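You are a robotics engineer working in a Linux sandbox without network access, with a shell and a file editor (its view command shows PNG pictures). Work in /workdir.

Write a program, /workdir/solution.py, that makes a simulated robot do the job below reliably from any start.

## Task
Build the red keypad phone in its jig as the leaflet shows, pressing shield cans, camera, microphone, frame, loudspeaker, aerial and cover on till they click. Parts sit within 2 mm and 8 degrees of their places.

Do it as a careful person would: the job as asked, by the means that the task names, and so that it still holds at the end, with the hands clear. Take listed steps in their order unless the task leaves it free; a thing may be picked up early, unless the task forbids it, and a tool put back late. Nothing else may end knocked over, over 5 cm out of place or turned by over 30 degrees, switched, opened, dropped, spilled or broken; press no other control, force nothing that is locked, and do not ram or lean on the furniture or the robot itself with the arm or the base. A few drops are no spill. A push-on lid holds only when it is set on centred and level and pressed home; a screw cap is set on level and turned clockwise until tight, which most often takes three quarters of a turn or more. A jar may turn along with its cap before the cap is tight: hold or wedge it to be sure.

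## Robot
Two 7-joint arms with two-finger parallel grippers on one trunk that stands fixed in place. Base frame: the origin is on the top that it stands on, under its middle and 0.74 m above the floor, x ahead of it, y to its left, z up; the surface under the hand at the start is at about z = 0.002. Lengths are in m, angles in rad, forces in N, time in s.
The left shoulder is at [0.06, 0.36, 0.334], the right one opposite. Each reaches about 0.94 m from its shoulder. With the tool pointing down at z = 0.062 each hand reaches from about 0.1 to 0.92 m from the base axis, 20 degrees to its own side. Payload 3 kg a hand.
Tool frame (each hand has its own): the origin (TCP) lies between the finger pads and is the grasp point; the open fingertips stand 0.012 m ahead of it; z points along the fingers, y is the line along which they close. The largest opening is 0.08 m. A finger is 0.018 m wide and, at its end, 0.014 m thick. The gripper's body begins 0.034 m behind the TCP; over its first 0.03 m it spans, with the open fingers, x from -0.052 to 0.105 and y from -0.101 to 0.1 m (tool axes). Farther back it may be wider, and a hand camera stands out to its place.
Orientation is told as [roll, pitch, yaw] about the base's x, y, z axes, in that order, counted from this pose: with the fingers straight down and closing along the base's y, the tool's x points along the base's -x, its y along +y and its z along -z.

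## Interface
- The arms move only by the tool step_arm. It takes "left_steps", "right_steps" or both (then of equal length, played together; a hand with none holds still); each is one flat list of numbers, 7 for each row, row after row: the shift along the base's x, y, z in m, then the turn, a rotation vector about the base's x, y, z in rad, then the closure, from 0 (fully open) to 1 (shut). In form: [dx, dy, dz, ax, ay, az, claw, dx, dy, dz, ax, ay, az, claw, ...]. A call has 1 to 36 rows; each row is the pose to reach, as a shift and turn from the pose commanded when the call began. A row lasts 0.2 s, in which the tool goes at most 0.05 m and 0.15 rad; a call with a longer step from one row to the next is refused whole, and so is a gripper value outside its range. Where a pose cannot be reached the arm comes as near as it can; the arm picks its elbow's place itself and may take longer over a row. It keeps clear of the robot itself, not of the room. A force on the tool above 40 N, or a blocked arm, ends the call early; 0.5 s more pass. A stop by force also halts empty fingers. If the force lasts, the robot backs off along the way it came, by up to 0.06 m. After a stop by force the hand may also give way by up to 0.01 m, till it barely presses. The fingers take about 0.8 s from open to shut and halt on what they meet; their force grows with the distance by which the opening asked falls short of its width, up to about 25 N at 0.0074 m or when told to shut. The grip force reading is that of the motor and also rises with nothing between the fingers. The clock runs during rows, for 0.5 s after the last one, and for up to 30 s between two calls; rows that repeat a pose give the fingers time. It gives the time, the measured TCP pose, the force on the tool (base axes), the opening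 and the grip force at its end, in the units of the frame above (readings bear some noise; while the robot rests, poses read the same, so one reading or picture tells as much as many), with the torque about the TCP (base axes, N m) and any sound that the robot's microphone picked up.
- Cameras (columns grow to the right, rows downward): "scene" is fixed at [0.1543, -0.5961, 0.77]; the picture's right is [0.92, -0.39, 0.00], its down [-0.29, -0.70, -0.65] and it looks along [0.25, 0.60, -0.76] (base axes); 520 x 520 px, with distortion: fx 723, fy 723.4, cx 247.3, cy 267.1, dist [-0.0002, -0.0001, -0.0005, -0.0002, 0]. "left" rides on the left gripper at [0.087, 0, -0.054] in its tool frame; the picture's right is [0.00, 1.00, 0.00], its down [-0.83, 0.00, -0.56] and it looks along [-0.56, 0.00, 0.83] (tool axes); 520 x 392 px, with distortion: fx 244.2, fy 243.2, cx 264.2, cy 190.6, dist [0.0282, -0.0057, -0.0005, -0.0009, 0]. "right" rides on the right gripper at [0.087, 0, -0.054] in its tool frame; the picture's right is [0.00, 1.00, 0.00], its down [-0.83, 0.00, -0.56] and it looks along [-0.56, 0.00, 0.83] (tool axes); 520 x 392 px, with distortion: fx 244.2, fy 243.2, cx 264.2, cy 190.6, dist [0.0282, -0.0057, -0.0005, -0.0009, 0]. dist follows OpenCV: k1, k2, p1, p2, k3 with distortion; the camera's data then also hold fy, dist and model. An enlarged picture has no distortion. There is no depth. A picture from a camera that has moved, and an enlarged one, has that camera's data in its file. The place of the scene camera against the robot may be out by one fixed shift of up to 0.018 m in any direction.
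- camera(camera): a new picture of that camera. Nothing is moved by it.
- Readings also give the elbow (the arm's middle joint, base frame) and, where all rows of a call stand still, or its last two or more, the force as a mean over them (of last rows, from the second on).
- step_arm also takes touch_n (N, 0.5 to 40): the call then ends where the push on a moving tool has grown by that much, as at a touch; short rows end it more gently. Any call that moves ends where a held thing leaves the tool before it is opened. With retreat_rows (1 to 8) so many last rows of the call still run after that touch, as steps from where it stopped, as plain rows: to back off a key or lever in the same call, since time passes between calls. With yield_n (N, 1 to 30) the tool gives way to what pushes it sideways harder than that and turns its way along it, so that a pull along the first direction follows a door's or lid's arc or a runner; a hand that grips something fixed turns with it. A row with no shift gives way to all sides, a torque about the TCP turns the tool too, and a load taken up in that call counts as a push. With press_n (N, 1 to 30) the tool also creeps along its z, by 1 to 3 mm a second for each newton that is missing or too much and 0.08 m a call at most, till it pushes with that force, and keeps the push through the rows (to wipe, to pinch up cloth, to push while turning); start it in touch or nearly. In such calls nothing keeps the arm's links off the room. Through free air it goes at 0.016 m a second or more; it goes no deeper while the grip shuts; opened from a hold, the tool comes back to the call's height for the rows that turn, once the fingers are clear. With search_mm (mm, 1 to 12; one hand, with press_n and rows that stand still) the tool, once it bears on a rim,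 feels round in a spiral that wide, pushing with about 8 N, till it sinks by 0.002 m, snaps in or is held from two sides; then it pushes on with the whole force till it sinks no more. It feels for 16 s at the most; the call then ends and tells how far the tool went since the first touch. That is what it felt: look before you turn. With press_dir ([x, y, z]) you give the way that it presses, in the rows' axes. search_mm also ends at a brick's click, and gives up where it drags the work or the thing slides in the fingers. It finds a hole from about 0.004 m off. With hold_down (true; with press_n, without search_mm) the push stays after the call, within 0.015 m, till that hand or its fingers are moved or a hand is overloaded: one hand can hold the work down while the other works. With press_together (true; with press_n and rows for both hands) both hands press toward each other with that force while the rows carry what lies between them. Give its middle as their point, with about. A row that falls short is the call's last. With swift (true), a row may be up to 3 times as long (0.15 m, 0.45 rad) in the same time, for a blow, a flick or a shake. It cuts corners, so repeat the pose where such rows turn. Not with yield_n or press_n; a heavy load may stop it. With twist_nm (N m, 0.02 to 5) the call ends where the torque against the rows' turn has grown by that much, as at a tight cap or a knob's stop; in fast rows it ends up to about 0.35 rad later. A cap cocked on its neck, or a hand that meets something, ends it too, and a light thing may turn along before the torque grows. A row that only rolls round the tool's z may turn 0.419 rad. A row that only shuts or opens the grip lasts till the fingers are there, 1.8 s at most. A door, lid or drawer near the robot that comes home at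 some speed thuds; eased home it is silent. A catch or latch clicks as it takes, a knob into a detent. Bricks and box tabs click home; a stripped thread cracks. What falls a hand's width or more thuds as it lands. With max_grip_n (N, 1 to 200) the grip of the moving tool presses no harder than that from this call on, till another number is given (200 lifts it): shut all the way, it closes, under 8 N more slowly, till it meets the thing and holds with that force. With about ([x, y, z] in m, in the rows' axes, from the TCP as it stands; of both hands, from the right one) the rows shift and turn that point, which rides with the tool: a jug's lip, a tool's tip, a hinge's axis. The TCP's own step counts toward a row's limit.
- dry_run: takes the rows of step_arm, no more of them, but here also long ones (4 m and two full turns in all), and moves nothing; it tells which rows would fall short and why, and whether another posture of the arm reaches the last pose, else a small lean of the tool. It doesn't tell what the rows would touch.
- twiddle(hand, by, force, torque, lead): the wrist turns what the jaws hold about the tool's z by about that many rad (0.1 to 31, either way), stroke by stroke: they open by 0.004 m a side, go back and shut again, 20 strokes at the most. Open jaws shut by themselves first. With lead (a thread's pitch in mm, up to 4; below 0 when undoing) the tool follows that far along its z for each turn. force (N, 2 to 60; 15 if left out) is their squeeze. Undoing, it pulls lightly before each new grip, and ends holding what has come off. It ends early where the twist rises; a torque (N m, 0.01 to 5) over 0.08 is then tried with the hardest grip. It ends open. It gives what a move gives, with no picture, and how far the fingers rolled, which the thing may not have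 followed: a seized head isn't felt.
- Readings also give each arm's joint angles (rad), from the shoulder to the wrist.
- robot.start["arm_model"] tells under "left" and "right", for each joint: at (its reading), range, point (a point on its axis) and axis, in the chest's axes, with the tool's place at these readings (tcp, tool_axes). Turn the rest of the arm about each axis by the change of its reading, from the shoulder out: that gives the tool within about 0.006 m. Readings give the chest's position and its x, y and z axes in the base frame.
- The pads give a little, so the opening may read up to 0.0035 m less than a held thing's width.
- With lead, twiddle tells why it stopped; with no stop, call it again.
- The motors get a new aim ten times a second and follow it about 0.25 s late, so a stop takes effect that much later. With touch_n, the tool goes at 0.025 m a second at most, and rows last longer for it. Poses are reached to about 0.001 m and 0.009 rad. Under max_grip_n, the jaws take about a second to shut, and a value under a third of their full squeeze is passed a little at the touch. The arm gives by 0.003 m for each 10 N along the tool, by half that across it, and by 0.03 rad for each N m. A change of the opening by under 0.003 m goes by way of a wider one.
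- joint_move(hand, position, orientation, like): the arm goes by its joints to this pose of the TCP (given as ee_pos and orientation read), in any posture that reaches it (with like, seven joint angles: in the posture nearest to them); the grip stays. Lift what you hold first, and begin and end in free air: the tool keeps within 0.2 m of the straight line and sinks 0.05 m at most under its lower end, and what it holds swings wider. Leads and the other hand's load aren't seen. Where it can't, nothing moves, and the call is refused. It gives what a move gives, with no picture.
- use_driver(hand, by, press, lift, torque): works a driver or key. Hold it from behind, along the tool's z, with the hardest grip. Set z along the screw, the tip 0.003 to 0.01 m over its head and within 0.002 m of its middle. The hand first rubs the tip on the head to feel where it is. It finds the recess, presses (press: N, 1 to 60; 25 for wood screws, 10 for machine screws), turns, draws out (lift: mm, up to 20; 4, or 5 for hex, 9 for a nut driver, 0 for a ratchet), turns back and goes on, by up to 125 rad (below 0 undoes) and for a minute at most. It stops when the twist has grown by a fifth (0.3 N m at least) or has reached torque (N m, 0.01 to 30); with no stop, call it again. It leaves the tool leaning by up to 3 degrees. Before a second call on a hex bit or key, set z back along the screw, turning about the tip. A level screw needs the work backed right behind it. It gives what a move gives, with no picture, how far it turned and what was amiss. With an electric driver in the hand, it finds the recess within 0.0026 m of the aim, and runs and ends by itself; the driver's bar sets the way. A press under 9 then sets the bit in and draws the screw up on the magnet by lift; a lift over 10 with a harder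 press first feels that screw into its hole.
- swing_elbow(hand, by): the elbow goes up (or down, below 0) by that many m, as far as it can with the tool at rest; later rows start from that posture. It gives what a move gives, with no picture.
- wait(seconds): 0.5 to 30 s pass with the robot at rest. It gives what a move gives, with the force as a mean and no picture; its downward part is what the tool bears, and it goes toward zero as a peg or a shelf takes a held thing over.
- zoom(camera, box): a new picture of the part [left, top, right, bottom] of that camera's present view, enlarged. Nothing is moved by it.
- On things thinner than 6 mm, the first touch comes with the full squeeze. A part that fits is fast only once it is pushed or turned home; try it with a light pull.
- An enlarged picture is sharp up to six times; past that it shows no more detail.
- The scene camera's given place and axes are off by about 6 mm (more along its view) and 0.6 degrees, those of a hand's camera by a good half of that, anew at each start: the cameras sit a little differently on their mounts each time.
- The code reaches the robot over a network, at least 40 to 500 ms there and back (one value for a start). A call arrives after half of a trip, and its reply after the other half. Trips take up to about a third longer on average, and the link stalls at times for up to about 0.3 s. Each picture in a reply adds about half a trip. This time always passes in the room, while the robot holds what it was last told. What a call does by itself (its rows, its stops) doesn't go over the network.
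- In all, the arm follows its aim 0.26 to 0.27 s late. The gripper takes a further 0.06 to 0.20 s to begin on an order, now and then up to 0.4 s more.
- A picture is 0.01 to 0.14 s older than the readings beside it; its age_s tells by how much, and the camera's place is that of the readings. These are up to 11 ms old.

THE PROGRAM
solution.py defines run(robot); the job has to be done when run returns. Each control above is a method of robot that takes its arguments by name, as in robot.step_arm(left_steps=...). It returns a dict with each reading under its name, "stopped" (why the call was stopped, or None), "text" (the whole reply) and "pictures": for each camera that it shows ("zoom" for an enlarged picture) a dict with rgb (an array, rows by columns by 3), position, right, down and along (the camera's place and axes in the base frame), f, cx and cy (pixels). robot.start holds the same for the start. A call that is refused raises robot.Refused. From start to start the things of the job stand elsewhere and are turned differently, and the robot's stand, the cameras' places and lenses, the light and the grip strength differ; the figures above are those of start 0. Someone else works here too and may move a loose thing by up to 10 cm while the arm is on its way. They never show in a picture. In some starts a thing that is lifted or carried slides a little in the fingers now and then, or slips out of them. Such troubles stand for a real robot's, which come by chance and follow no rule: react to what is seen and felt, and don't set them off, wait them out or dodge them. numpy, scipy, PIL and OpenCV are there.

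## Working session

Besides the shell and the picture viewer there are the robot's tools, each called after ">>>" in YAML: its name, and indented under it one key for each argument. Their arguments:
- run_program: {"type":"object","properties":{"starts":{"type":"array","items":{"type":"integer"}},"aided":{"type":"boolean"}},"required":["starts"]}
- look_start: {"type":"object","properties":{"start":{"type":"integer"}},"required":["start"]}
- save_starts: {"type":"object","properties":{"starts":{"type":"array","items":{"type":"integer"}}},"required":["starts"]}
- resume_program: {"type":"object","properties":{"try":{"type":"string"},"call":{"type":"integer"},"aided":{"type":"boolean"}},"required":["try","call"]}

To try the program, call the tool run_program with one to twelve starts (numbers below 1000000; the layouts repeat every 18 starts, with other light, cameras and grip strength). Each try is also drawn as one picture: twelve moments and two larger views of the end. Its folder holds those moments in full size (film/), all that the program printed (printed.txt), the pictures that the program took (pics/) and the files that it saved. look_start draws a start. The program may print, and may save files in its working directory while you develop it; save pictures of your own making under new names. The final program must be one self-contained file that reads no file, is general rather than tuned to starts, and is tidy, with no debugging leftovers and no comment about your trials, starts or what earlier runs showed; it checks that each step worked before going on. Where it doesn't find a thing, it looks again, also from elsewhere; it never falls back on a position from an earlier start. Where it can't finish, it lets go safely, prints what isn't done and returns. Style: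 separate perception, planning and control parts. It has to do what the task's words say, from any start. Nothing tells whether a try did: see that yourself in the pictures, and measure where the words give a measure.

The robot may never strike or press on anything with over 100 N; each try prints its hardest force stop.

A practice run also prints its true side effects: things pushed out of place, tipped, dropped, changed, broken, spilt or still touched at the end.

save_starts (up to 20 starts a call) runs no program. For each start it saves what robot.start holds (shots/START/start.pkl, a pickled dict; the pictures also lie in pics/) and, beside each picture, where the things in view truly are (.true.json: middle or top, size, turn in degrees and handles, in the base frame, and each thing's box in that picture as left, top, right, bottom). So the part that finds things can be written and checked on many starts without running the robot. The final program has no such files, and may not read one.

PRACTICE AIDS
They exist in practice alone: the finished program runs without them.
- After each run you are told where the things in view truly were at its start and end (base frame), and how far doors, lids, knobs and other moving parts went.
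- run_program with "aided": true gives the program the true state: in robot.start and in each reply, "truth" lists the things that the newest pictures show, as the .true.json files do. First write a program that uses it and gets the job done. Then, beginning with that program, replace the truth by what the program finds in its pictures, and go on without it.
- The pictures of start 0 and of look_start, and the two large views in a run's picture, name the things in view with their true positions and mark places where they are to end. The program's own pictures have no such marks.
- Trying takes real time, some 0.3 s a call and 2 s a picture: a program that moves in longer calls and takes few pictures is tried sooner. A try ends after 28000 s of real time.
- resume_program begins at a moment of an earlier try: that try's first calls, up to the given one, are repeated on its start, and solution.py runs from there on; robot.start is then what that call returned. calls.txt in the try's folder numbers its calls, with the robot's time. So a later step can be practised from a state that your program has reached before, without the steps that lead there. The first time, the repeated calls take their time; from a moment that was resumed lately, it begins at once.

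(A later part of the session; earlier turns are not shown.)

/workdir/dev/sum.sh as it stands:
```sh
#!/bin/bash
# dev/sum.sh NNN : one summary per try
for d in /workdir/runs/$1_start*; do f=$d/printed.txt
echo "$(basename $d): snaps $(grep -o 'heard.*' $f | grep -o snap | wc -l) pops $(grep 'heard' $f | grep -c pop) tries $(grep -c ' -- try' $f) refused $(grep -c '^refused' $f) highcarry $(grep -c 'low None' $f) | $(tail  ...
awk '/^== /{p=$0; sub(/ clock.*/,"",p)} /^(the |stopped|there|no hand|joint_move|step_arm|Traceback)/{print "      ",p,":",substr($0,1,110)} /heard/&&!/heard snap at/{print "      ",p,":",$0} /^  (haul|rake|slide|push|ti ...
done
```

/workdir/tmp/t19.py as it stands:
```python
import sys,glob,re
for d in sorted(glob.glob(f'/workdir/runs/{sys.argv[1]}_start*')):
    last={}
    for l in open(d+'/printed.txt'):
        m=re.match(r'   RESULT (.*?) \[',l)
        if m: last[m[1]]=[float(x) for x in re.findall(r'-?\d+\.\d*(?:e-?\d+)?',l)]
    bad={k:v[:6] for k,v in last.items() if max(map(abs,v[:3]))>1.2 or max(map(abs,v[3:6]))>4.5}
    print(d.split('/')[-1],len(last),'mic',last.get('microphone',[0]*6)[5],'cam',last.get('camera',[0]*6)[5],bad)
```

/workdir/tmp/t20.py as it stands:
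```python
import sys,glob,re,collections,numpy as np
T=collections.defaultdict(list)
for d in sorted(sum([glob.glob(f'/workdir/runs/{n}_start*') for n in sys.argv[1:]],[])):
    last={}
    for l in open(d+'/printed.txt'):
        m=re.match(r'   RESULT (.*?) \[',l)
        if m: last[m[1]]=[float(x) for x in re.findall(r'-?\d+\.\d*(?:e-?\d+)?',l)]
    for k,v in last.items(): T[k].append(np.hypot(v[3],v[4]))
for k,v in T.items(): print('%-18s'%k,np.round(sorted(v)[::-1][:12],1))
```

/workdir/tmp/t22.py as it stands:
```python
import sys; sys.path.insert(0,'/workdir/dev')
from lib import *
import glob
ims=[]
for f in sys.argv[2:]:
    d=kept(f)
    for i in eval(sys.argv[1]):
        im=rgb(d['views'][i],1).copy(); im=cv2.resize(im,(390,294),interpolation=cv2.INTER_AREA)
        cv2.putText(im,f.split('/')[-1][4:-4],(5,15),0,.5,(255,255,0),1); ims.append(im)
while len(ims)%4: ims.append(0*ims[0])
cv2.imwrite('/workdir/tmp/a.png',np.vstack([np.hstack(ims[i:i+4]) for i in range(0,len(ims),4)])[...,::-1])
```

>>> run_program:
  starts: [94,79,84,93,77,78]

```text
start 94: the program ran to its end; ended at 1466 s after 1067 calls; force stops 0; side effects: none; picture: runs/073_start94/film.png
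truly, at the start (base frame, m): front shell middle [0.452, 0.708, 0.006], turned 133.0 degrees; earpiece middle [0.193, 0.27, 0.015], turned -75.0 degrees; vibration motor middle [0.172, 0.169, 0.015], turned -75.0 degrees; earphone jack middle [0.183, 0.126, 0.016], turned -75.0 degrees; torch module middle [0.101, 0.248, 0.016], turned -75.0 degrees; sim card middle [0.133, 0.126, 0.013], turned -75.0 degrees; phone battery middle [0.443, 0.084, 0.006], turned -72.0 degrees; large shield can middle [0.144, 0.09, 0.006], turned -41.0 degrees; small shield can middle [0.217, 0.179, 0.012], turned -75.0 degrees; phone camera middle [0.227, 0.138, 0.016], turned -75.0 degrees; inner frame middle [0.38, 0.409, 0.005], turned 7.0 degrees; round loudspeaker middle [0.159, 0.217, 0.016], turned -75.0 degrees; aerial middle [0.117, 0.188, 0.015], turned -75.0 degrees; back cover middle [0.398, 0.231, 0.008], turned -8.0 degrees; leaflet middle [0.552, 0.355, 0.135], turned -90.0 degrees; eyecup middle [0.435, -0.08, 0.012], turned -90.0 degrees
truly, at the end (base frame, m): front shell middle [0.265, 0.37, 0.016], turned -90.0 degrees; phone battery middle [0.246, 0.37, 0.026], turned -90.0 degrees; inner frame middle [0.265, 0.37, 0.022], turned -90.0 degrees; back cover middle [0.265, 0.37, 0.025], turned -90.0 degrees; focus bracket middle [0.31, -0.506, 0.025], turned -84.0 degrees
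d [ 0.08 -0.01  0.61] [ 0.11 -1.05  0.2 ] sup 0.70 w 6.30
    low 1 floor 48
   held [ 0.01 -0.03  0.08] [ 1.72 -0.27  0.18] sup 0.75 w 6.30
   release at [ 0.   -0.    1.06] F -0.4
   host inner frame 0.19 0.08 16.10 yaw -0.4 tilt 0.0
   host front shell 0.24 -0.02 10.00 yaw -0.2 tilt 0.0 sup 0.85 vis 0.18
   RESULT earphone jack [-0.16 -0.19  0.03] [0.67 0.99 0.12] misfit 0.25 0.16 sup 0.90 like 1.00 marks 0.82 | None
== battery clock 1350.3
 -- try battery None call 975 real 1225
  plan battery 444.02 84.68 2.00 yaw -71.5 tilt 0.0 direct ('left', 0, 'cost 9.2 open 45 turn 0', '0.00 0.00 15.60 yaw -90.0 tilt 0.0')
   steep 0.64 0.04 -1.12 -0.00 yaw -0.0 tilt 0.0
   found guise 0 443.11 84.02 2.17 yaw -71.1 tilt 1.1 sup 0.81 like 0.97 | None
  plan battery 442.81 84.04 2.00 yaw -71.1 tilt 0.0 direct ('left', 0, 'cost 9.1 open 45 turn 0', '0.00 0.00 15.60 yaw -90.0 tilt 0.0')
   before grip [ 0.05 -0.2  -0.03] sup 0.80 F -0.5
   held [ 0.3  -0.42 -0.25] [-0.12 -0.12 -0.01] sup 0.82 w 39.00
    low None floor 49
    low None floor 49
refused
   held [0.05 0.28 0.46] [-0.54  0.33 -0.18] sup 0.81 w 39.00
   release at [ 0. -0.  0.] F 0.6
   host inner frame 0.17 0.61 16.10 yaw -0.3 tilt 0.0
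   host front shell 0.12 0.03 10.00 yaw -0.2 tilt 0.0 sup 0.84 vis 0.16
   RESULT battery [-0.33 -0.3  -0.14] [-0.12  0.19 -0.14] misfit 0.47 -0.02 sup 0.75 like 0.94 marks 0.81 | None
== back cover clock 1395.7
 -- try back cover None call 1013 real 1272
  plan back cover 398.68 230.90 2.00 yaw -7.9 tilt 0.0 direct ('left', 0, 'cost 8.0 open 80 turn 0', '-10.50 0.00 16.30 yaw -90.0 tilt 0.0')
   steep 0.69 -0.35 -0.48 0.00 yaw -0.0 tilt 0.0
   found guise 0 398.24 230.53 2.02 yaw -7.9 tilt 0.3 sup 0.95 like 0.92 | None
  plan back cover 398.25 230.42 2.00 yaw -8.0 tilt 0.0 direct ('left', 0, 'cost 7.9 open 80 turn 0', '-10.50 0.00 16.30 yaw -90.0 tilt 0.0')
   before grip [-0.01  0.04 -0.18] sup 0.89 F 2.2
   held [ 0.41 -0.6  -0.2 ] [-0.32 -0.13  0.38] sup 0.80 w 53.70
    low None floor 50
    low None floor 50
refused
refused
   held [-0.3  -0.33 -0.4 ] [ 0.    0.6  -0.19] sup 0.87 w 53.70
   release at [-0. -0.  0.] F -0.4
   RESULT back cover [ 0.71 -0.05  0.61] [-0.01  0.15  0.07] misfit 0.77 0.69 sup 0.86 like 0.90 marks 0.92 | None
    press z 32.20 F 2.0
      heard snap at call 1056 step_arm
    press z 31.00 F -1.3
   RESULT back cover [ 0.2   0.09 -0.33] [ 0.29  0.07 -0.01] misfit 0.22 0.01 sup 0.83 like 0.90 marks 0.94 | None
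The phone is built.
clock 1466.2

start 79: the program ran to its end; ended at 1362 s after 1005 calls; force stops 0; side effects: none; picture: runs/073_start79/film.png
truly, at the start (base frame, m): front shell middle [0.424, 0.7, 0.006], turned 90.0 degrees; keypad middle [0.169, 0.523, 0.015], turned -113.0 degrees; display middle [0.205, 0.594, 0.015], turned -120.0 degrees; earpiece middle [0.364, 0.31, 0.015], turned -100.0 degrees; circuit board middle [0.242, 0.667, 0.015], turned -115.0 degrees; vibration motor middle [0.303, 0.227, 0.015], turned -100.0 degrees; earphone jack middle [0.296, 0.184, 0.016], turned -100.0 degrees; torch module middle [0.272, 0.328, 0.016], turned -100.0 degrees; sim card middle [0.25, 0.204, 0.013], turned -100.0 degrees; phone battery middle [0.438, 0.218, 0.006], turned 12.0 degrees; large shield can middle [0.142, 0.276, 0.001], turned 36.0 degrees; small shield can middle [0.348, 0.217, 0.012], turned -100.0 degrees; phone camera middle [0.341, 0.176, 0.016], turned -100.0 degrees; microphone middle [0.319, 0.321, 0.014], turned -100.0 degrees; inner frame middle [0.382, 0.562, 0.005], turned 15.0 degrees; round loudspeaker middle [0.312, 0.276, 0.016], turned -100.0 degrees
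truly, at the end (base frame, m): front shell middle [0.315, 0.42, 0.016], turned -90.0 degrees; earpiece middle [0.37, 0.42, 0.015], turned -91.0 degrees; circuit board middle [0.315, 0.42, 0.019], turned -90.0 degrees; vibration motor middle [0.336, 0.405, 0.024], turned -102.0 degrees; earphone jack middle [0.367, 0.435, 0.025], turned -90.0 degrees; torch module middle [0.369, 0.405, 0.025], turned -89.0 degrees; sim card middle [0.293, 0.42, 0.021], turned -91.0 degrees; phone battery middle [0.296, 0.42, 0.026], turned -90.0 degrees; small shield can middle [0.344, 0.406, 0.02], turned -89.0 degrees; phone camera middle [0.365, 0.42, 0.021], turned -90.0 degrees; microphone middle [0.262, 0.406, 0.02], turned -90.0 degrees; inner frame middle [0.315, 0.42, 0.022], turned -90.0 degrees; round loudspeaker middle [0.341, 0.428, 0.025], turned -90.0 degrees; aerial middle [0.261, 0.42, 0.024], turned -89.0 degrees; back cover middle [0.315, 0.42, 0.025], turned -90.0 degrees
-0.01  0.2 ] [-0.34 -2.74 -0.02] sup 0.65 w 6.30
    low 1 floor 47
   held [ 0.13 -0.02  0.1 ] [ 1.62 -1.28 -0.03] sup 0.68 w 6.30
   release at [ 0.   -0.    0.89] F 0.6
   host inner frame 0.27 0.12 16.10 yaw 0.0 tilt 0.0
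   host front shell 0.36 -0.22 10.00 yaw -0.0 tilt 0.0 sup 0.88 vis 0.17
   RESULT earphone jack [-0.24 -0.4   0.05] [ 1.01  1.05 -0.11] misfit 0.49 0.22 sup 0.88 like 0.99 marks 0.83 | None
== battery clock 1215.2
 -- try battery None call 893 real 1038
  plan battery 438.23 217.63 2.00 yaw 12.0 tilt 0.0 direct ('left', 0, 'cost 4.7 open 45 turn 0', '0.00 0.00 15.60 yaw -90.0 tilt 0.0')
   steep 0.60 -0.04 -0.01 -0.00 yaw 0.2 tilt 0.0
   found guise 0 438.27 217.66 2.37 yaw 12.2 tilt 0.4 sup 0.84 like 0.97 | None
  plan battery 438.45 217.30 2.00 yaw 12.3 tilt 0.0 direct ('left', 0, 'cost 4.7 open 45 turn 0', '0.00 0.00 15.60 yaw -90.0 tilt 0.0')
   before grip [ 0.03 -0.24  0.15] sup 0.83 F 0.3
   held [ 0.01 -0.3  -0.16] [-0.12 -0.24  0.02] sup 0.84 w 39.50
    low None floor 48
    low None floor 48
refused
refused
   held [-0.02  0.75  0.5 ] [ 0.39 -0.12  0.07] sup 0.79 w 39.50
   release at [-0.  -0.   0.4] F 0.8
   host inner frame -0.06 0.16 16.10 yaw 0.0 tilt 0.0
   host front shell -0.06 -0.02 10.00 yaw -0.0 tilt 0.0 sup 0.89 vis 0.11
   RESULT battery [0.38 0.23 0.43] [ 0.25 -0.   -0.02] misfit 0.44 0.55 sup 0.84 like 0.95 marks 0.88 | None
== back cover clock 1264.5
 -- try back cover None call 929 real 1087
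  plan back cover 453.74 361.23 2.00 yaw -0.0 tilt 0.0 direct ('left', 0, 'cost 7.7 open 80 turn 0', '-10.50 0.00 16.30 yaw -90.0 tilt 0.0')
   steep 0.78 -0.10 -0.13 -0.00 yaw 0.0 tilt 0.0
   found guise 0 453.69 361.12 2.00 yaw -0.0 tilt 0.2 sup 0.94 like 0.97 | None
  plan back cover 453.75 361.02 2.00 yaw 0.0 tilt 0.0 direct ('left', 0, 'cost 7.7 open 80 turn 0', '-10.50 0.00 16.30 yaw -90.0 tilt 0.0')
   before grip [-0.05 -0.    0.2 ] sup 0.91 F 1.3
   held [ 0.21 -0.02  0.12] [ 0.02 -0.02  0.22] sup 0.83 w 54.00
    low None floor 50
    low 6 floor 50
   held [-0.26 -0.32 -0.27] [-0.12  0.32 -0.13] sup 0.84 w 54.00
   release at [0. 0. 0.] F 0.3
   RESULT back cover [-0.36 -0.29  0.6 ] [-0.24  0.5  -0.32] misfit 0.60 1.09 sup 0.88 like 0.96 marks 0.93 | None
    press z 33.00 F 0.4
    press z 32.00 F 2.5
      heard snap at call 995 step_arm
    press z 31.20 F 3.3
   RESULT back cover [ 0.04 -0.02 -0.13] [ 0.22 -0.24 -0.21] misfit 0.17 0.22 sup 0.83 like 0.91 marks 0.94 | None
The phone is built.
clock 1362.2

start 84: the program ran to its end; ended at 1360 s after 1037 calls; force stops 0; side effects: none; picture: runs/073_start84/film.png
truly, at the start (base frame, m): front shell middle [0.437, 0.563, 0.006], turned 0.0 degrees; keypad middle [0.228, 0.466, 0.015], turned -81.0 degrees; display middle [0.22, 0.546, 0.015], turned -88.0 degrees; earpiece middle [0.34, 0.245, 0.015], turned -86.0 degrees; circuit board middle [0.212, 0.627, 0.015], turned -82.0 degrees; vibration motor middle [0.3, 0.15, 0.015], turned -86.0 degrees; earphone jack middle [0.303, 0.106, 0.016], turned -86.0 degrees; torch module middle [0.246, 0.241, 0.016], turned -86.0 degrees; sim card middle [0.254, 0.115, 0.013], turned -86.0 degrees; phone battery middle [0.429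, 0.096, 0.006], turned -30.0 degrees; large shield can middle [0.346, 0.367, 0.012], turned 102.0 degrees; small shield can middle [0.346, 0.151, 0.012], turned -86.0 degrees; phone camera middle [0.349, 0.109, 0.016], turned -86.0 degrees; microphone middle [0.294, 0.246, 0.014], turned -86.0 degrees; inner frame middle [0.435, 0.413, 0.005], turned -13.0 degrees; round loudspeaker middle [0.297, 0.2, 0.016], turned -86.0 degrees
truly, at the end (base frame, m): front shell middle [0.315, 0.32, 0.016], turned -90.0 degrees; keypad middle [0.277, 0.32, 0.014], turned -90.0 degrees; display middle [0.332, 0.321, 0.015], turned -90.0 degrees; earpiece middle [0.37, 0.321, 0.015], turned -90.0 degrees; circuit board middle [0.314, 0.321, 0.019], turned -90.0 degrees; large shield can middle [0.344, 0.33, 0.02], turned -90.0 degrees; microphone middle [0.261, 0.307, 0.02], turned -94.0 degrees; inner frame middle [0.315, 0.32, 0.022], turned -90.0 degrees; back cover middle [0.315, 0.32, 0.025], turned -90.0 degrees; microscope head middle [0.315, -0.435, 0.054], turned -6.0 degrees; focus bracket middle [0.36, -0.556, 0.025], turned -84.0 degrees
2  0.3  -0.06] sup 0.85 F 0.9
   held [ 0.46 -0.02  0.75] [ 0.26 -0.31  0.05] sup 0.76 w 6.50
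    low 1 floor 48
   held [ 0.04 -0.03  0.06] [ 1.48 -0.59  0.04] sup 0.81 w 6.50
   release at [-0.    0.    0.97] F 0.4
   host inner frame -0.16 -0.40 16.10 yaw -0.4 tilt 0.0
   host front shell 0.03 -0.79 10.00 yaw -0.3 tilt 0.0 sup 0.86 vis 0.17
   RESULT earphone jack [ 0.02 -0.33  0.1 ] [ 0.53  1.07 -0.09] misfit 0.36 0.22 sup 0.91 like 0.99 marks 0.84 | None
== battery clock 1233.6
 -- try battery None call 927 real 1080
  plan battery 429.32 95.64 2.00 yaw -30.7 tilt 0.0 direct ('right', 0, 'cost 3.1 open 45 turn 0', '0.00 0.00 15.60 yaw -90.0 tilt 0.0')
   steep 0.55 -0.32 -0.33 -0.00 yaw 0.1 tilt 0.0
   found guise 0 428.97 95.56 2.33 yaw -30.5 tilt 0.7 sup 0.77 like 0.94 | None
  plan battery 428.81 95.18 2.00 yaw -30.4 tilt 0.0 direct ('right', 0, 'cost 3.2 open 45 turn 0', '0.00 0.00 15.60 yaw -90.0 tilt 0.0')
   before grip [-0.16  0.09 -0.07] sup 0.79 F 0.1
   held [-0.03 -0.57 -0.46] [-0.1  -0.12  0.35] sup 0.80 w 39.30
    low 1 floor 48
   held [-0.15  0.25  0.17] [ 0.02  0.11 -0.09] sup 0.79 w 39.30
   release at [0. 0. 0.] F -0.1
   host inner frame 0.14 0.77 16.10 yaw -0.4 tilt 0.0
   host front shell 0.09 -0.69 10.00 yaw -0.2 tilt 0.0 sup 0.86 vis 0.14
   RESULT battery [-0.05 -0.37 -0.24] [-0.04 -0.05  0.26] misfit 0.45 -0.20 sup 0.80 like 0.93 marks 0.84 | None
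== back cover clock 1271.1
 -- try back cover None call 963 real 1118
  plan back cover 453.22 258.31 2.00 yaw 5.4 tilt 0.0 direct ('right', 0, 'cost 4.8 open 80 turn 0', '-10.50 0.00 16.30 yaw 90.0 tilt 0.0')
   steep 0.74 0.29 0.57 -0.00 yaw 0.0 tilt 0.0
   found guise 0 453.39 258.88 1.97 yaw 5.4 tilt 0.1 sup 0.89 like 0.98 | None
  plan back cover 453.30 258.82 2.00 yaw 5.4 tilt 0.0 direct ('right', 0, 'cost 4.8 open 80 turn 0', '-10.50 0.00 16.30 yaw 90.0 tilt 0.0')
   before grip [-0.17  0.26 -0.23] sup 0.80 F 1.1
   held [-0.05  1.07 -0.41] [ 0.22  0.46 -0.19] sup 0.76 w 53.80
    low 2 floor 50
   held [-0.06  0.16 -0.16] [ 0.17 -0.35 -0.35] sup 0.79 w 53.80
   release at [0. 0. 0.] F 0.0
   RESULT back cover [0.22 0.15 0.51] [0.49 0.03 0.03] misfit 0.26 1.06 sup 0.84 like 0.99 marks 0.82 | None
    press z 32.00 F 0.9
    press z 32.00 F 3.2
    press z 31.80 F 4.2
      heard snap at call 1027 step_arm
    press z 31.20 F 5.1
   RESULT back cover [-0.53  0.   -0.2 ] [ 0.12 -0.24 -0.15] misfit 0.65 0.04 sup 0.86 like 0.96 marks 0.92 | None
The phone is built.
clock 1359.9

start 93: the program ran to its end; ended at 1229 s after 1102 calls; force stops 0; side effects: none; picture: runs/073_start93/film.png
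truly, at the start (base frame, m): front shell middle [0.453, 0.382, 0.006], turned 11.0 degrees; keypad middle [0.282, 0.15, 0.015], turned -60.0 degrees; display middle [0.245, 0.221, 0.015], turned -67.0 degrees; earpiece middle [0.302, -0.124, 0.015], turned -85.0 degrees; circuit board middle [0.208, 0.294, 0.015], turned -61.0 degrees; vibration motor middle [0.264, -0.22, 0.015], turned -85.0 degrees; earphone jack middle [0.267, -0.264, 0.016], turned -85.0 degrees; torch module middle [0.208, -0.13, 0.016], turned -85.0 degrees; sim card middle [0.218, -0.256, 0.013], turned -85.0 degrees; phone battery middle [0.152, -0.051, 0.004], turned 109.0 degrees; large shield can middle [0.473, 0.094, 0.007], turned -105.0 degrees; small shield can middle [0.31, -0.218, 0.012], turned -85.0 degrees; phone camera middle [0.313, -0.26, 0.016], turned -85.0 degrees; microphone middle [0.256, -0.124, 0.014], turned -85.0 degrees; inner frame middle [0.469, 0.106, 0.005], turned -3.0 degrees; round loudspeaker middle [0.259, -0.17, 0.016], turned -85.0 degrees
truly, at the end (base frame, m): front shell middle [0.315, 0.02, 0.016], turned -90.0 degrees; large shield can middle [0.344, 0.03, 0.02], turned -90.0 degrees; inner frame middle [0.315, 0.02, 0.022], turned -90.0 degrees; back cover middle [0.315, 0.02, 0.025], turned -90.0 degrees; pillar middle [0.395, -0.445, 0.086], turned -90.0 degrees; gooseneck light middle [0.335, -0.454, 0.048], turned -90.0 degrees; gooseneck light middle [0.275, -0.454, 0.048], turned -90.0 degrees; peg rack middle [0.335, -0.445, 0.013], turned -90.0 degrees; clamp knob middle [0.365, -0.35, 0.014], turned -90.0 degrees; eyecup middle [0.485, -0.43, 0.012], turned -90.0 degrees; eyecup middle [0.485, -0.505, 0.012], turned -90.0 degrees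; stage plate middle [0.275, -0.35, 0.006], turned -90.0 degrees; microscope base middle [0.345, -0.595, 0.019], turned -90.0 degrees
  0.15 -0.05] sup 0.55 F 0.3
   held [-0.01  0.38 -0.46] [ 2.25  3.28 -0.05] sup 0.75 w 12.30
    low 2 floor 48
   held [ 0.03 -0.08  0.  ] [-0.03  2.72 -0.17] sup 0.82 w 12.30
   release at [ 0.   -0.    2.79] F 1.1
   host inner frame -0.33 0.41 16.10 yaw -0.4 tilt 0.0
   host front shell -0.16 0.29 10.00 yaw -0.0 tilt 0.0 sup 0.66 vis 0.22
   RESULT earphone jack [0.15 0.14 0.24] [ 0.03  0.76 -0.27] misfit 0.24 0.29 sup 0.82 like 1.00 marks 0.72 | None
== battery clock 1126.2
 -- try battery None call 990 real 1062
  plan battery 152.34 -49.89 2.00 yaw 109.6 tilt 0.0 direct ('left', 0, 'cost 8.5 open 45 turn 0', '0.00 0.00 15.60 yaw 90.0 tilt 0.0')
   steep 0.52 -0.83 0.10 -0.00 yaw -0.6 tilt 0.0
   found guise 0 151.37 -51.22 -0.15 yaw 109.0 tilt 0.3 sup 0.85 like 0.94 | None
  plan battery 151.51 -51.19 -0.00 yaw 109.1 tilt 0.0 direct ('left', 0, 'cost 10.3 open 45 turn 0', '0.00 2.96 17.09 yaw 90.0 tilt 17.2')
   before grip [-0.15  1.23 -0.02] sup 0.80 F 0.2
   held [ 0.53  0.43 -0.1 ] [ 0.15  0.04 -0.06] sup 0.73 w 39.30
    low 10 floor 50
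   held [ 0.19 -0.89  0.42] [-0.14  0.22  0.25] sup 0.73 w 39.30
   release at [-0.    0.    0.64] F -0.5
   host inner frame -0.32 -0.97 16.10 yaw -0.6 tilt 0.0
   host front shell -0.41 0.45 10.00 yaw -0.2 tilt 0.0 sup 0.75 vis 0.16
   RESULT battery [-0.18  0.81  0.09] [0.42 0.41 0.1 ] misfit 0.83 0.43 sup 0.79 like 0.91 marks 0.74 | None
== back cover clock 1176.3
 -- try back cover None call 1035 real 1112
  plan back cover 394.56 -175.75 2.00 yaw -5.9 tilt 0.0 direct ('left', 0, 'cost 0.3 open 59 turn 0', '0.00 0.00 16.30 yaw -90.0 tilt 0.0')
   steep 0.60 0.30 -0.02 0.00 yaw -0.1 tilt 0.0
   found guise 0 394.56 -175.55 1.89 yaw -6.1 tilt 0.6 sup 0.84 like 0.95 | None
  plan back cover 394.45 -175.53 2.00 yaw -6.1 tilt 0.0 direct ('left', 0, 'cost 0.3 open 59 turn 0', '0.00 0.00 16.30 yaw -90.0 tilt 0.0')
   before grip [ 0.17 -0.44  0.01] sup 0.82 F -0.5
   held [-0.01 -0.18 -0.11] [-0.26  0.04  0.29] sup 0.74 w 53.50
    low 1 floor 50
   held [-0.2  -0.03 -0.2 ] [ 0.18  0.06 -0.08] sup 0.76 w 53.50
   release at [ 0. -0.  0.] F -0.1
   RESULT back cover [ 0.73 -0.51 -1.05] [-1.08 -2.82 -0.58] misfit 0.96 1.40 sup 0.70 like 0.89 marks 0.66 | None
    press z 32.20 F 0.4
    press z 32.00 F 2.1
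      heard snap at call 1073 step_arm
    press z 30.80 F 2.9
   RESULT back cover [ 0.06 -0.43 -0.36] [-0.2   0.29 -0.59] misfit 0.77 -0.01 sup 0.80 like 0.96 marks 0.87 | None
The phone is built.
clock 1228.7

start 77: the program ran to its end; ended at 1336 s after 1191 calls; force stops 0; side effects: none; picture: runs/073_start77/film.png
truly, at the start (base frame, m): front shell middle [0.429, 0.303, 0.006], turned 15.0 degrees; keypad middle [0.242, 0.151, 0.015], turned -78.0 degrees; display middle [0.23, 0.23, 0.015], turned -85.0 degrees; earpiece middle [0.33, -0.128, 0.015], turned -88.0 degrees; circuit board middle [0.218, 0.311, 0.015], turned -79.0 degrees; vibration motor middle [0.288, -0.222, 0.015], turned -88.0 degrees; earphone jack middle [0.289, -0.265, 0.016], turned -88.0 degrees; torch module middle [0.236, -0.13, 0.016], turned -88.0 degrees; sim card middle [0.241, -0.256, 0.013], turned -88.0 degrees; phone battery middle [0.43, -0.266, 0.006], turned -170.0 degrees; large shield can middle [0.318, 0.12, 0.006], turned -166.0 degrees; small shield can middle [0.334, -0.222, 0.012], turned -88.0 degrees; phone camera middle [0.335, -0.264, 0.016], turned -88.0 degrees; inner frame middle [0.44, 0.125, 0.005], turned -19.0 degrees; round loudspeaker middle [0.286, -0.172, 0.016], turned -88.0 degrees; aerial middle [0.238, -0.192, 0.015], turned -88.0 degrees
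truly, at the end (base frame, m): front shell middle [0.315, 0.02, 0.016], turned -90.0 degrees; inner frame middle [0.315, 0.02, 0.022], turned -90.0 degrees; back cover middle [0.315, 0.02, 0.025], turned -90.0 degrees; microscope head middle [0.315, -0.735, 0.054], turned -6.0 degrees; gooseneck light middle [0.275, -0.454, 0.048], turned -90.0 degrees; microscope base middle [0.345, -0.595, 0.019], turned -90.0 degrees; pillar middle [0.395, -0.445, 0.086], turned -90.0 degrees; gooseneck light middle [0.335, -0.454, 0.048], turned -90.0 degrees
0')
   steep 0.80 -1.66 -0.58 -0.00 yaw -0.0 tilt 0.0
    guise 0 0.80 sup 0.90 like 0.99 marks 0.86 corner 1.00 E 1.09 cred 1.0 445.30 -77.51 1.89 yaw -3.8 tilt 0.0 
    guise 1 0.74 sup 0.93 like 0.97 marks 0.35 corner 1.00 E 0.66 cred 0.8 445.24 -77.47 1.08 yaw -3.8 tilt 0.0 
   found guise 0 445.30 -77.51 1.89 yaw -3.8 tilt 0.0 sup 0.90 like 0.99 | None
  plan back cover 445.20 -77.50 2.00 yaw -3.8 tilt 0.0 direct ('right', 0, 'cost 0.8 open 59 turn 0', '0.00 0.00 16.30 yaw 90.0 tilt 0.0')
   before grip [-0.05  0.37 -0.08] sup 0.85 F -0.3
   held [-0.05  0.12 -0.21] [0.22 0.04 0.19] sup 0.84 w 53.70
    low 1 floor 50
   held [-0.03  0.1  -0.2 ] [ 0.12 -0.03 -0.21] sup 0.82 w 53.70
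   held [-0.12  0.14 -0.35] [-0.15 -0.06  0.07] sup 0.85 w 53.50
    low 1 floor 51
   held [-0.11  0.    0.05] [ 0.05  0.07 -0.21] sup 0.81 w 53.50
   release at [-0. -0.  0.] F -0.6
the right hand does not get there
== back cover clock 1230.6
 -- try back cover None call 1112 real 1147
  plan back cover 444.93 -77.06 2.19 yaw -4.0 tilt 0.0 direct ('right', 0, 'cost 5.9 open 59 turn 0', '0.00 0.00 16.30 yaw -90.0 tilt 0.0')
   steep 0.82 1.57 -0.48 0.01 yaw 0.4 tilt 0.0
    guise 0 0.82 sup 0.91 like 1.00 marks 0.93 corner 1.00 E 1.16 cred 1.0 446.59 -77.60 1.89 yaw -3.6 tilt 0.0 
    guise 1 0.74 sup 0.90 like 0.97 marks 0.35 corner 1.00 E 0.64 cred 0.8 446.55 -77.41 1.12 yaw -3.7 tilt 0.0 
   found guise 0 446.59 -77.60 1.89 yaw -3.6 tilt 0.0 sup 0.91 like 1.00 | None
  plan back cover 446.61 -77.55 2.00 yaw -3.7 tilt 0.0 direct ('right', 0, 'cost 6.0 open 59 turn 0', '0.00 0.00 16.30 yaw -90.0 tilt 0.0')
   before grip [-0.12 -0.54  0.03] sup 0.91 F 0.2
   held [ 0.57 -0.16 -0.02] [-0.08 -0.14  0.33] sup 0.83 w 53.50
    low None floor 50
    low 2 floor 50
   held [-0.25 -0.1  -0.27] [0.07 0.22 0.09] sup 0.88 w 53.30
   release at [-0. -0.  0.] F 2.0
   RESULT back cover [-0.31 -1.72  0.52] [-0.23  0.29  0.99] misfit 2.31 0.89 sup 0.90 like 0.98 marks 0.93 | None
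    touch z 31.90 F 2.3
    drag z 32.00 F 1.3
== back cover clock 1306.3
 -- try back cover None call 1165 real 1247
   RESULT back cover [-0.01 -0.92  1.02] [ 0.09 -0.04  0.47] misfit 1.21 1.13 sup 0.90 like 0.97 marks 0.94 | None
    press z 33.10 F 0.4
    press z 32.10 F -0.6
    press z 31.90 F 3.3
      heard snap at call 1179 step_arm
    press z 31.10 F 2.8
   RESULT back cover [-0.12 -1.22 -0.29] [0.09 0.06 0.54] misfit 1.56 -0.16 sup 0.85 like 0.97 marks 0.93 | None
The phone is built.
clock 1336.2

start 78: the program ran to its end; ended at 1135 s after 953 calls; force stops 0; side effects: none; picture: runs/073_start78/film.png
truly, at the start (base frame, m): front shell middle [0.448, 0.298, 0.006], turned 145.0 degrees; keypad middle [0.279, 0.132, 0.015], turned -85.0 degrees; display middle [0.276, 0.212, 0.015], turned -92.0 degrees; earpiece middle [0.301, -0.118, 0.015], turned -88.0 degrees; circuit board middle [0.272, 0.294, 0.015], turned -86.0 degrees; vibration motor middle [0.257, -0.211, 0.015], turned -88.0 degrees; earphone jack middle [0.259, -0.255, 0.016], turned -88.0 degrees; torch module middle [0.207, -0.119, 0.016], turned -88.0 degrees; sim card middle [0.21, -0.245, 0.013], turned -88.0 degrees; phone battery middle [0.188, 0.0, 0.005], turned -140.0 degrees; large shield can middle [0.353, 0.184, 0.006], turned -15.0 degrees; small shield can middle [0.303, -0.212, 0.012], turned -88.0 degrees; phone camera middle [0.305, -0.254, 0.016], turned -88.0 degrees; inner frame middle [0.422, 0.127, 0.005], turned 7.0 degrees; round loudspeaker middle [0.256, -0.161, 0.016], turned -88.0 degrees; aerial middle [0.208, -0.181, 0.015], turned -88.0 degrees
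truly, at the end (base frame, m): front shell middle [0.315, 0.02, 0.016], turned -90.0 degrees; inner frame middle [0.315, 0.02, 0.022], turned -90.0 degrees; back cover middle [0.315, 0.02, 0.025], turned -90.0 degrees; microscope head middle [0.315, -0.735, 0.054], turned -6.0 degrees; gooseneck light middle [0.275, -0.454, 0.048], turned -90.0 degrees; microscope base middle [0.345, -0.595, 0.019], turned -90.0 degrees; pillar middle [0.395, -0.445, 0.086], turned -90.0 degrees; gooseneck light middle [0.335, -0.454, 0.048], turned -90.0 degrees
.60 0.05 -0.00 yaw 1.0 tilt 0.0
   found guise 0 187.97 -0.48 1.91 yaw -140.1 tilt 2.8 sup 0.79 like 0.94 | None
  plan battery 187.97 -0.48 1.91 yaw -140.1 tilt 2.8 direct ('right', 0, 'cost 4.8 open 45 turn 0', '0.00 0.00 15.60 yaw -90.0 tilt 0.0')
   before grip [-0.26  0.2  -0.19] sup 0.77 F 0.2
   held [ 0.33 -1.44 -0.89] [-0.56 -0.65  0.45] sup 0.84 w 39.20
    low 1 floor 50
   held [-0.09  0.11  0.3 ] [-0.44 -0.16  0.32] sup 0.79 w 39.20
   release at [ 0. -0.  0.] F 2.1
   host inner frame 0.18 0.40 16.10 yaw -0.2 tilt 0.0
   host front shell 0.21 0.24 10.00 yaw 0.0 tilt 0.0 sup 0.90 vis 0.13
   RESULT battery [0.04 0.03 2.  ] [-1.18 -0.43  0.26] misfit 0.17 2.71 sup 0.79 like 0.92 marks 0.89 | None
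    touch z 29.60 F 2.9
    drag z 29.60 F 2.5
== battery clock 1047.0
 -- try battery None call 880 real 964
   host inner frame -0.09 0.10 16.10 yaw -0.1 tilt 0.0
   host front shell -0.09 0.33 10.00 yaw 0.1 tilt 0.0 sup 0.77 vis 0.22
   RESULT battery [-0.17  0.45  0.97] [ 1.47 -0.35 -0.12] misfit 0.44 1.79 sup 0.82 like 0.95 marks 0.92 | None
    touch z 29.80 F 2.8
    drag z 29.60 F 3.3
== battery clock 1069.4
 -- try battery None call 894 real 991
   host inner frame -0.01 0.08 16.10 yaw -0.2 tilt 0.0
   host front shell -0.06 0.36 10.00 yaw 0.0 tilt 0.0 sup 0.80 vis 0.22
   RESULT battery [-0.04  0.28  0.84] [ 1.47 -0.21 -0.11] misfit 0.23 1.61 sup 0.80 like 0.94 marks 0.90 | None
== back cover clock 1075.3
 -- try back cover None call 902 real 998
  plan back cover 426.93 -59.39 2.00 yaw -27.8 tilt 0.0 direct ('right', 0, 'cost 0.6 open 59 turn 0', '0.00 0.00 16.30 yaw 90.0 tilt 0.0')
   steep 0.80 0.09 -0.03 -0.00 yaw -0.0 tilt 0.0
   found guise 0 427.20 -59.47 1.94 yaw -27.8 tilt 0.5 sup 0.89 like 0.99 | None
  plan back cover 427.32 -59.45 2.00 yaw -27.8 tilt 0.0 direct ('right', 0, 'cost 0.6 open 59 turn 0', '0.00 0.00 16.30 yaw 90.0 tilt 0.0')
   before grip [-0.22  0.33 -0.05] sup 0.81 F -0.3
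   held [ 0.51  0.35 -0.49] [0.4  0.35 0.1 ] sup 0.81 w 53.50
    low 1 floor 50
   held [ 0.12 -0.05  0.01] [ 0.01 -0.3  -0.12] sup 0.78 w 53.50
   release at [-0.  0.  0.] F 0.0
   RESULT back cover [-0.25 -0.32  0.68] [ 0.34  0.01 -0.27] misfit 0.59 1.07 sup 0.86 like 0.99 marks 0.85 | None
    press z 32.20 F 1.8
    press z 32.10 F 2.1
      heard snap at call 942 step_arm
    press z 30.80 F 3.4
   RESULT back cover [-0.44 -0.75 -0.29] [-0.02  0.25 -0.35] misfit 1.07 -0.14 sup 0.86 like 0.95 marks 0.92 | None
The phone is built.
clock 1135.3
```

```bash
cd /workdir && dev/sum.sh 073 14; python tmp/t19.py 073; python tmp/t20.py 073 | tail -25; grep -n "battery" -A3 runs/073_start78/printed.txt | head -40
```

```text
073_start77: snaps 8 pops 0 tries 25 refused 3 highcarry 3 | The phone is built. clock 1336.2 
      1        == SIM card : the SIM card has moved
      1        == battery : stopped (left hand): the held thing left the tool; the commanded pose is now the measured one
      1        == back cover : the left hand does not get there
      1        == back cover : the right hand does not get there
073_start78: snaps 8 pops 0 tries 20 refused 2 highcarry 3 | The phone is built. clock 1135.3 
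073_start79: snaps 8 pops 0 tries 23 refused 2 highcarry 4 | The phone is built. clock 1362.2 
      1        == large shield can :   rake ('left', '146.60 252.46 16.45 yaw -3.5 tilt 45.8')
      1        == large shield can :   rake ('left', '134.01 233.50 16.27 yaw -22.5 tilt 49.3')
      1        == large shield can :   rake ('left', '153.38 229.01 16.45 yaw -102.0 tilt 45.8')
      1        == microphone : the microphone has not gone into its place
073_start84: snaps 8 pops 0 tries 19 refused 0 highcarry 2 | The phone is built. clock 1359.9 
      1        == front shell : stopped (left hand): the held thing left the tool; the commanded pose is now the measured one
073_start93: snaps 8 pops 0 tries 24 refused 21 highcarry 3 | The phone is built. clock 1228.7 
      1        == circuit board : the left hand does not get there
      1        == large shield can :   slide to 469.29 85.89 5.80 yaw -156.8 tilt 0.0
      1        == large shield can :   slide to 469.46 85.27 5.80 yaw -175.7 tilt 0.0
073_start94: snaps 8 pops 0 tries 24 refused 3 highcarry 9 | The phone is built. clock 1466.2 
      1        == earpiece :   haul None [  5.51 -31.52   0.  ]
      1        == keypad :   haul None [11.91 29.7   0.  ]
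      1        == microphone :   haul ('left', '216.41 178.80 20.30 yaw 105.2 tilt 0.0') [ 21.17 -24.     0.  ]
      1        == aerial : the aerial has not clicked
073_start77 18 mic 3.84 cam 0.52 {'inner frame': [-0.98, 1.27, -0.07, 0.61, 0.67, 0.29], 'back cover': [-0.12, -1.22, -0.29, 0.09, 0.06, 0.54]}
073_start78 18 mic 1.94 cam 0.19 {}
073_start79 18 mic 1.82 cam 0.46 {}
073_start84 18 mic -2.63 cam -1.45 {}
073_start93 18 mic 0.27 cam 2.48 {}
073_start94 18 mic 1.8 cam 0.94 {}
front shell        [0.6 0.3 0.3 0.2 0.2 0.2]
earpiece           [3.1 1.1 0.6 0.4 0.3 0. ]
display            [0.4 0.3 0.2 0.2 0.2 0.2]
keypad             [0.3 0.2 0.2 0.2 0.1 0. ]
circuit board      [0.7 0.5 0.3 0.3 0.2 0.1]
small shield can   [0.7 0.7 0.7 0.6 0.4 0.2]
large shield can   [0.6 0.5 0.4 0.3 0.3 0.2]
microphone         [3.2 2.8 2.3 1.3 1.1 0.1]
camera             [2.3 2.3 1.9 1.8 1.5 1.1]
inner frame        [0.9 0.5 0.4 0.3 0.2 0.2]
aerial             [1.3 0.5 0.5 0.5 0.5 0.2]
vibration motor    [0.6 0.5 0.4 0.3 0.2 0. ]
loudspeaker        [0.8 0.6 0.4 0.4 0.3 0.3]
SIM card           [1.2 0.7 0.7 0.4 0.3 0.3]
torch              [1.1 1.1 0.9 0.9 0.8 0.7]
earphone jack      [1.8 1.5 1.2 1.2 1.  0.8]
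battery            [1.5 0.8 0.6 0.2 0.2 0.1]
back cover         [0.4 0.3 0.3 0.3 0.3 0.1]
269:== battery clock 988.4
270: -- try battery None call 835 real 894
271:  plan battery 188.05 -0.06 2.00 yaw -140.9 tilt 0.0 direct ('right', 0, 'cost 3.9 open 45 turn 0', '0.00 0.00 15.60 yaw -90.0 tilt 0.0')
272-   steep 0.63 0.60 0.05 -0.00 yaw 1.0 tilt 0.0
273-   found guise 0 187.97 -0.48 1.91 yaw -140.1 tilt 2.8 sup 0.79 like 0.94 | None
274:  plan battery 187.97 -0.48 1.91 yaw -140.1 tilt 2.8 direct ('right', 0, 'cost 4.8 open 45 turn 0', '0.00 0.00 15.60 yaw -90.0 tilt 0.0')
275-   before grip [-0.26  0.2  -0.19] sup 0.77 F 0.2
276-   held [ 0.33 -1.44 -0.89] [-0.56 -0.65  0.45] sup 0.84 w 39.20
277-    low 1 floor 50
--
282:   RESULT battery [0.04 0.03 2.  ] [-1.18 -0.43  0.26] misfit 0.17 2.71 sup 0.79 like 0.92 marks 0.89 | None
283-    touch z 29.60 F 2.9
284-    drag z 29.60 F 2.5
285:== battery clock 1047.0
286: -- try battery None call 880 real 964
287-   host inner frame -0.09 0.10 16.10 yaw -0.1 tilt 0.0
288-   host front shell -0.09 0.33 10.00 yaw 0.1 tilt 0.0 sup 0.77 vis 0.22
289:   RESULT battery [-0.17  0.45  0.97] [ 1.47 -0.35 -0.12] misfit 0.44 1.79 sup 0.82 like 0.95 marks 0.92 | None
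290-    touch z 29.80 F 2.8
291-    drag z 29.60 F 3.3
292:== battery clock 1069.4
293: -- try battery None call 894 real 991
294-   host inner frame -0.01 0.08 16.10 yaw -0.2 tilt 0.0
295-   host front shell -0.06 0.36 10.00 yaw 0.0 tilt 0.0 sup 0.80 vis 0.22
296:   RESULT battery [-0.04  0.28  0.84] [ 1.47 -0.21 -0.11] misfit 0.23 1.61 sup 0.80 like 0.94 marks 0.90 | None
297-== back cover clock 1075.3
298- -- try back cover None call 902 real 998
299-  plan back cover 426.93 -59.39 2.00 yaw -27.8 tilt 0.0 direct ('right', 0, 'cost 0.6 open 59 turn 0', '0.00 0.00 16.30 yaw 90.0 tilt 0.0')
```

```bash
cd /workdir && grep -E "RESULT|release at|held" runs/073_start78/printed.txt | sed -n '/loudspeaker/,$p' | cut -c1-150; ls runs/073_start78 | grep -E "set_(batt|SIM)"; python tmp/t22.py "[0,-2]" runs/073_start78/*set_SIM* runs/073_start78/*set_battery*
```

```text
   RESULT loudspeaker [ 0.4  -0.03  1.43] [-0.89 -0.47 -0.  ] misfit 0.38 1.64 sup 0.81 like 0.99 marks 0.97 | None
   RESULT loudspeaker [ 0.03 -0.    0.32] [-0.35  0.13  0.  ] misfit 0.04 0.40 sup 0.84 like 0.99 marks 0.95 | None
   held [0.34 0.14 0.49] [ 0.34 -2.3   0.04] sup 0.79 w 14.40
   held [-0.    0.02 -0.  ] [-0.35 -0.16 -0.11] sup 0.76 w 14.40
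   release at [-0. -0.  9.] F -0.3
   RESULT SIM card [ 0.17 -0.48  0.44] [ 0.1   0.36 -0.2 ] misfit 0.54 0.51 sup 0.75 like 0.93 marks 0.35 | None
   held [ 0.37 -0.03  0.7 ] [-0.09 -1.93 -0.23] sup 0.71 w 8.90
   held [ 0.06 -0.02  0.03] [ 1.06 -0.28 -0.07] sup 0.71 w 8.90
   release at [-0.    0.    0.61] F 0.4
   RESULT torch [-0.14  0.14  0.27] [ 0.72  0.58 -2.33] misfit 0.28 0.37 sup 0.85 like 0.96 marks 0.64 | None
   held [-0.17 -0.02  0.79] [-0.77  1.93  0.05] sup 0.63 w 6.20
   held [ 0.02 -0.02 -0.04] [-0.01  0.3   0.07] sup 0.69 w 6.20
   release at [0.   0.   1.41] F -0.2
   RESULT earphone jack [0.07 0.21 0.15] [ 1.02 -0.08  2.86] misfit 0.35 0.27 sup 0.77 like 0.99 marks 0.70 | None
   held [ 0.33 -1.44 -0.89] [-0.56 -0.65  0.45] sup 0.84 w 39.20
   held [-0.09  0.11  0.3 ] [-0.44 -0.16  0.32] sup 0.79 w 39.20
   release at [ 0. -0.  0.] F 2.1
   RESULT battery [0.04 0.03 2.  ] [-1.18 -0.43  0.26] misfit 0.17 2.71 sup 0.79 like 0.92 marks 0.89 | None
   RESULT battery [-0.17  0.45  0.97] [ 1.47 -0.35 -0.12] misfit 0.44 1.79 sup 0.82 like 0.95 marks 0.92 | None
   RESULT battery [-0.04  0.28  0.84] [ 1.47 -0.21 -0.11] misfit 0.23 1.61 sup 0.80 like 0.94 marks 0.90 | None
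   held [ 0.51  0.35 -0.49] [0.4  0.35 0.1 ] sup 0.81 w 53.50
   held [ 0.12 -0.05  0.01] [ 0.01 -0.3  -0.12] sup 0.78 w 53.50
   release at [-0.  0.  0.] F 0.0
   RESULT back cover [-0.25 -0.32  0.68] [ 0.34  0.01 -0.27] misfit 0.59 1.07 sup 0.86 like 0.99 marks 0.85 | None
   RESULT back cover [-0.44 -0.75 -0.29] [-0.02  0.25 -0.35] misfit 1.07 -0.14 sup 0.86 like 0.95 marks 0.92 | None
065_set_SIM_card.pkl
077_set_battery.pkl
078_set_battery.pkl
079_set_battery.pkl
```

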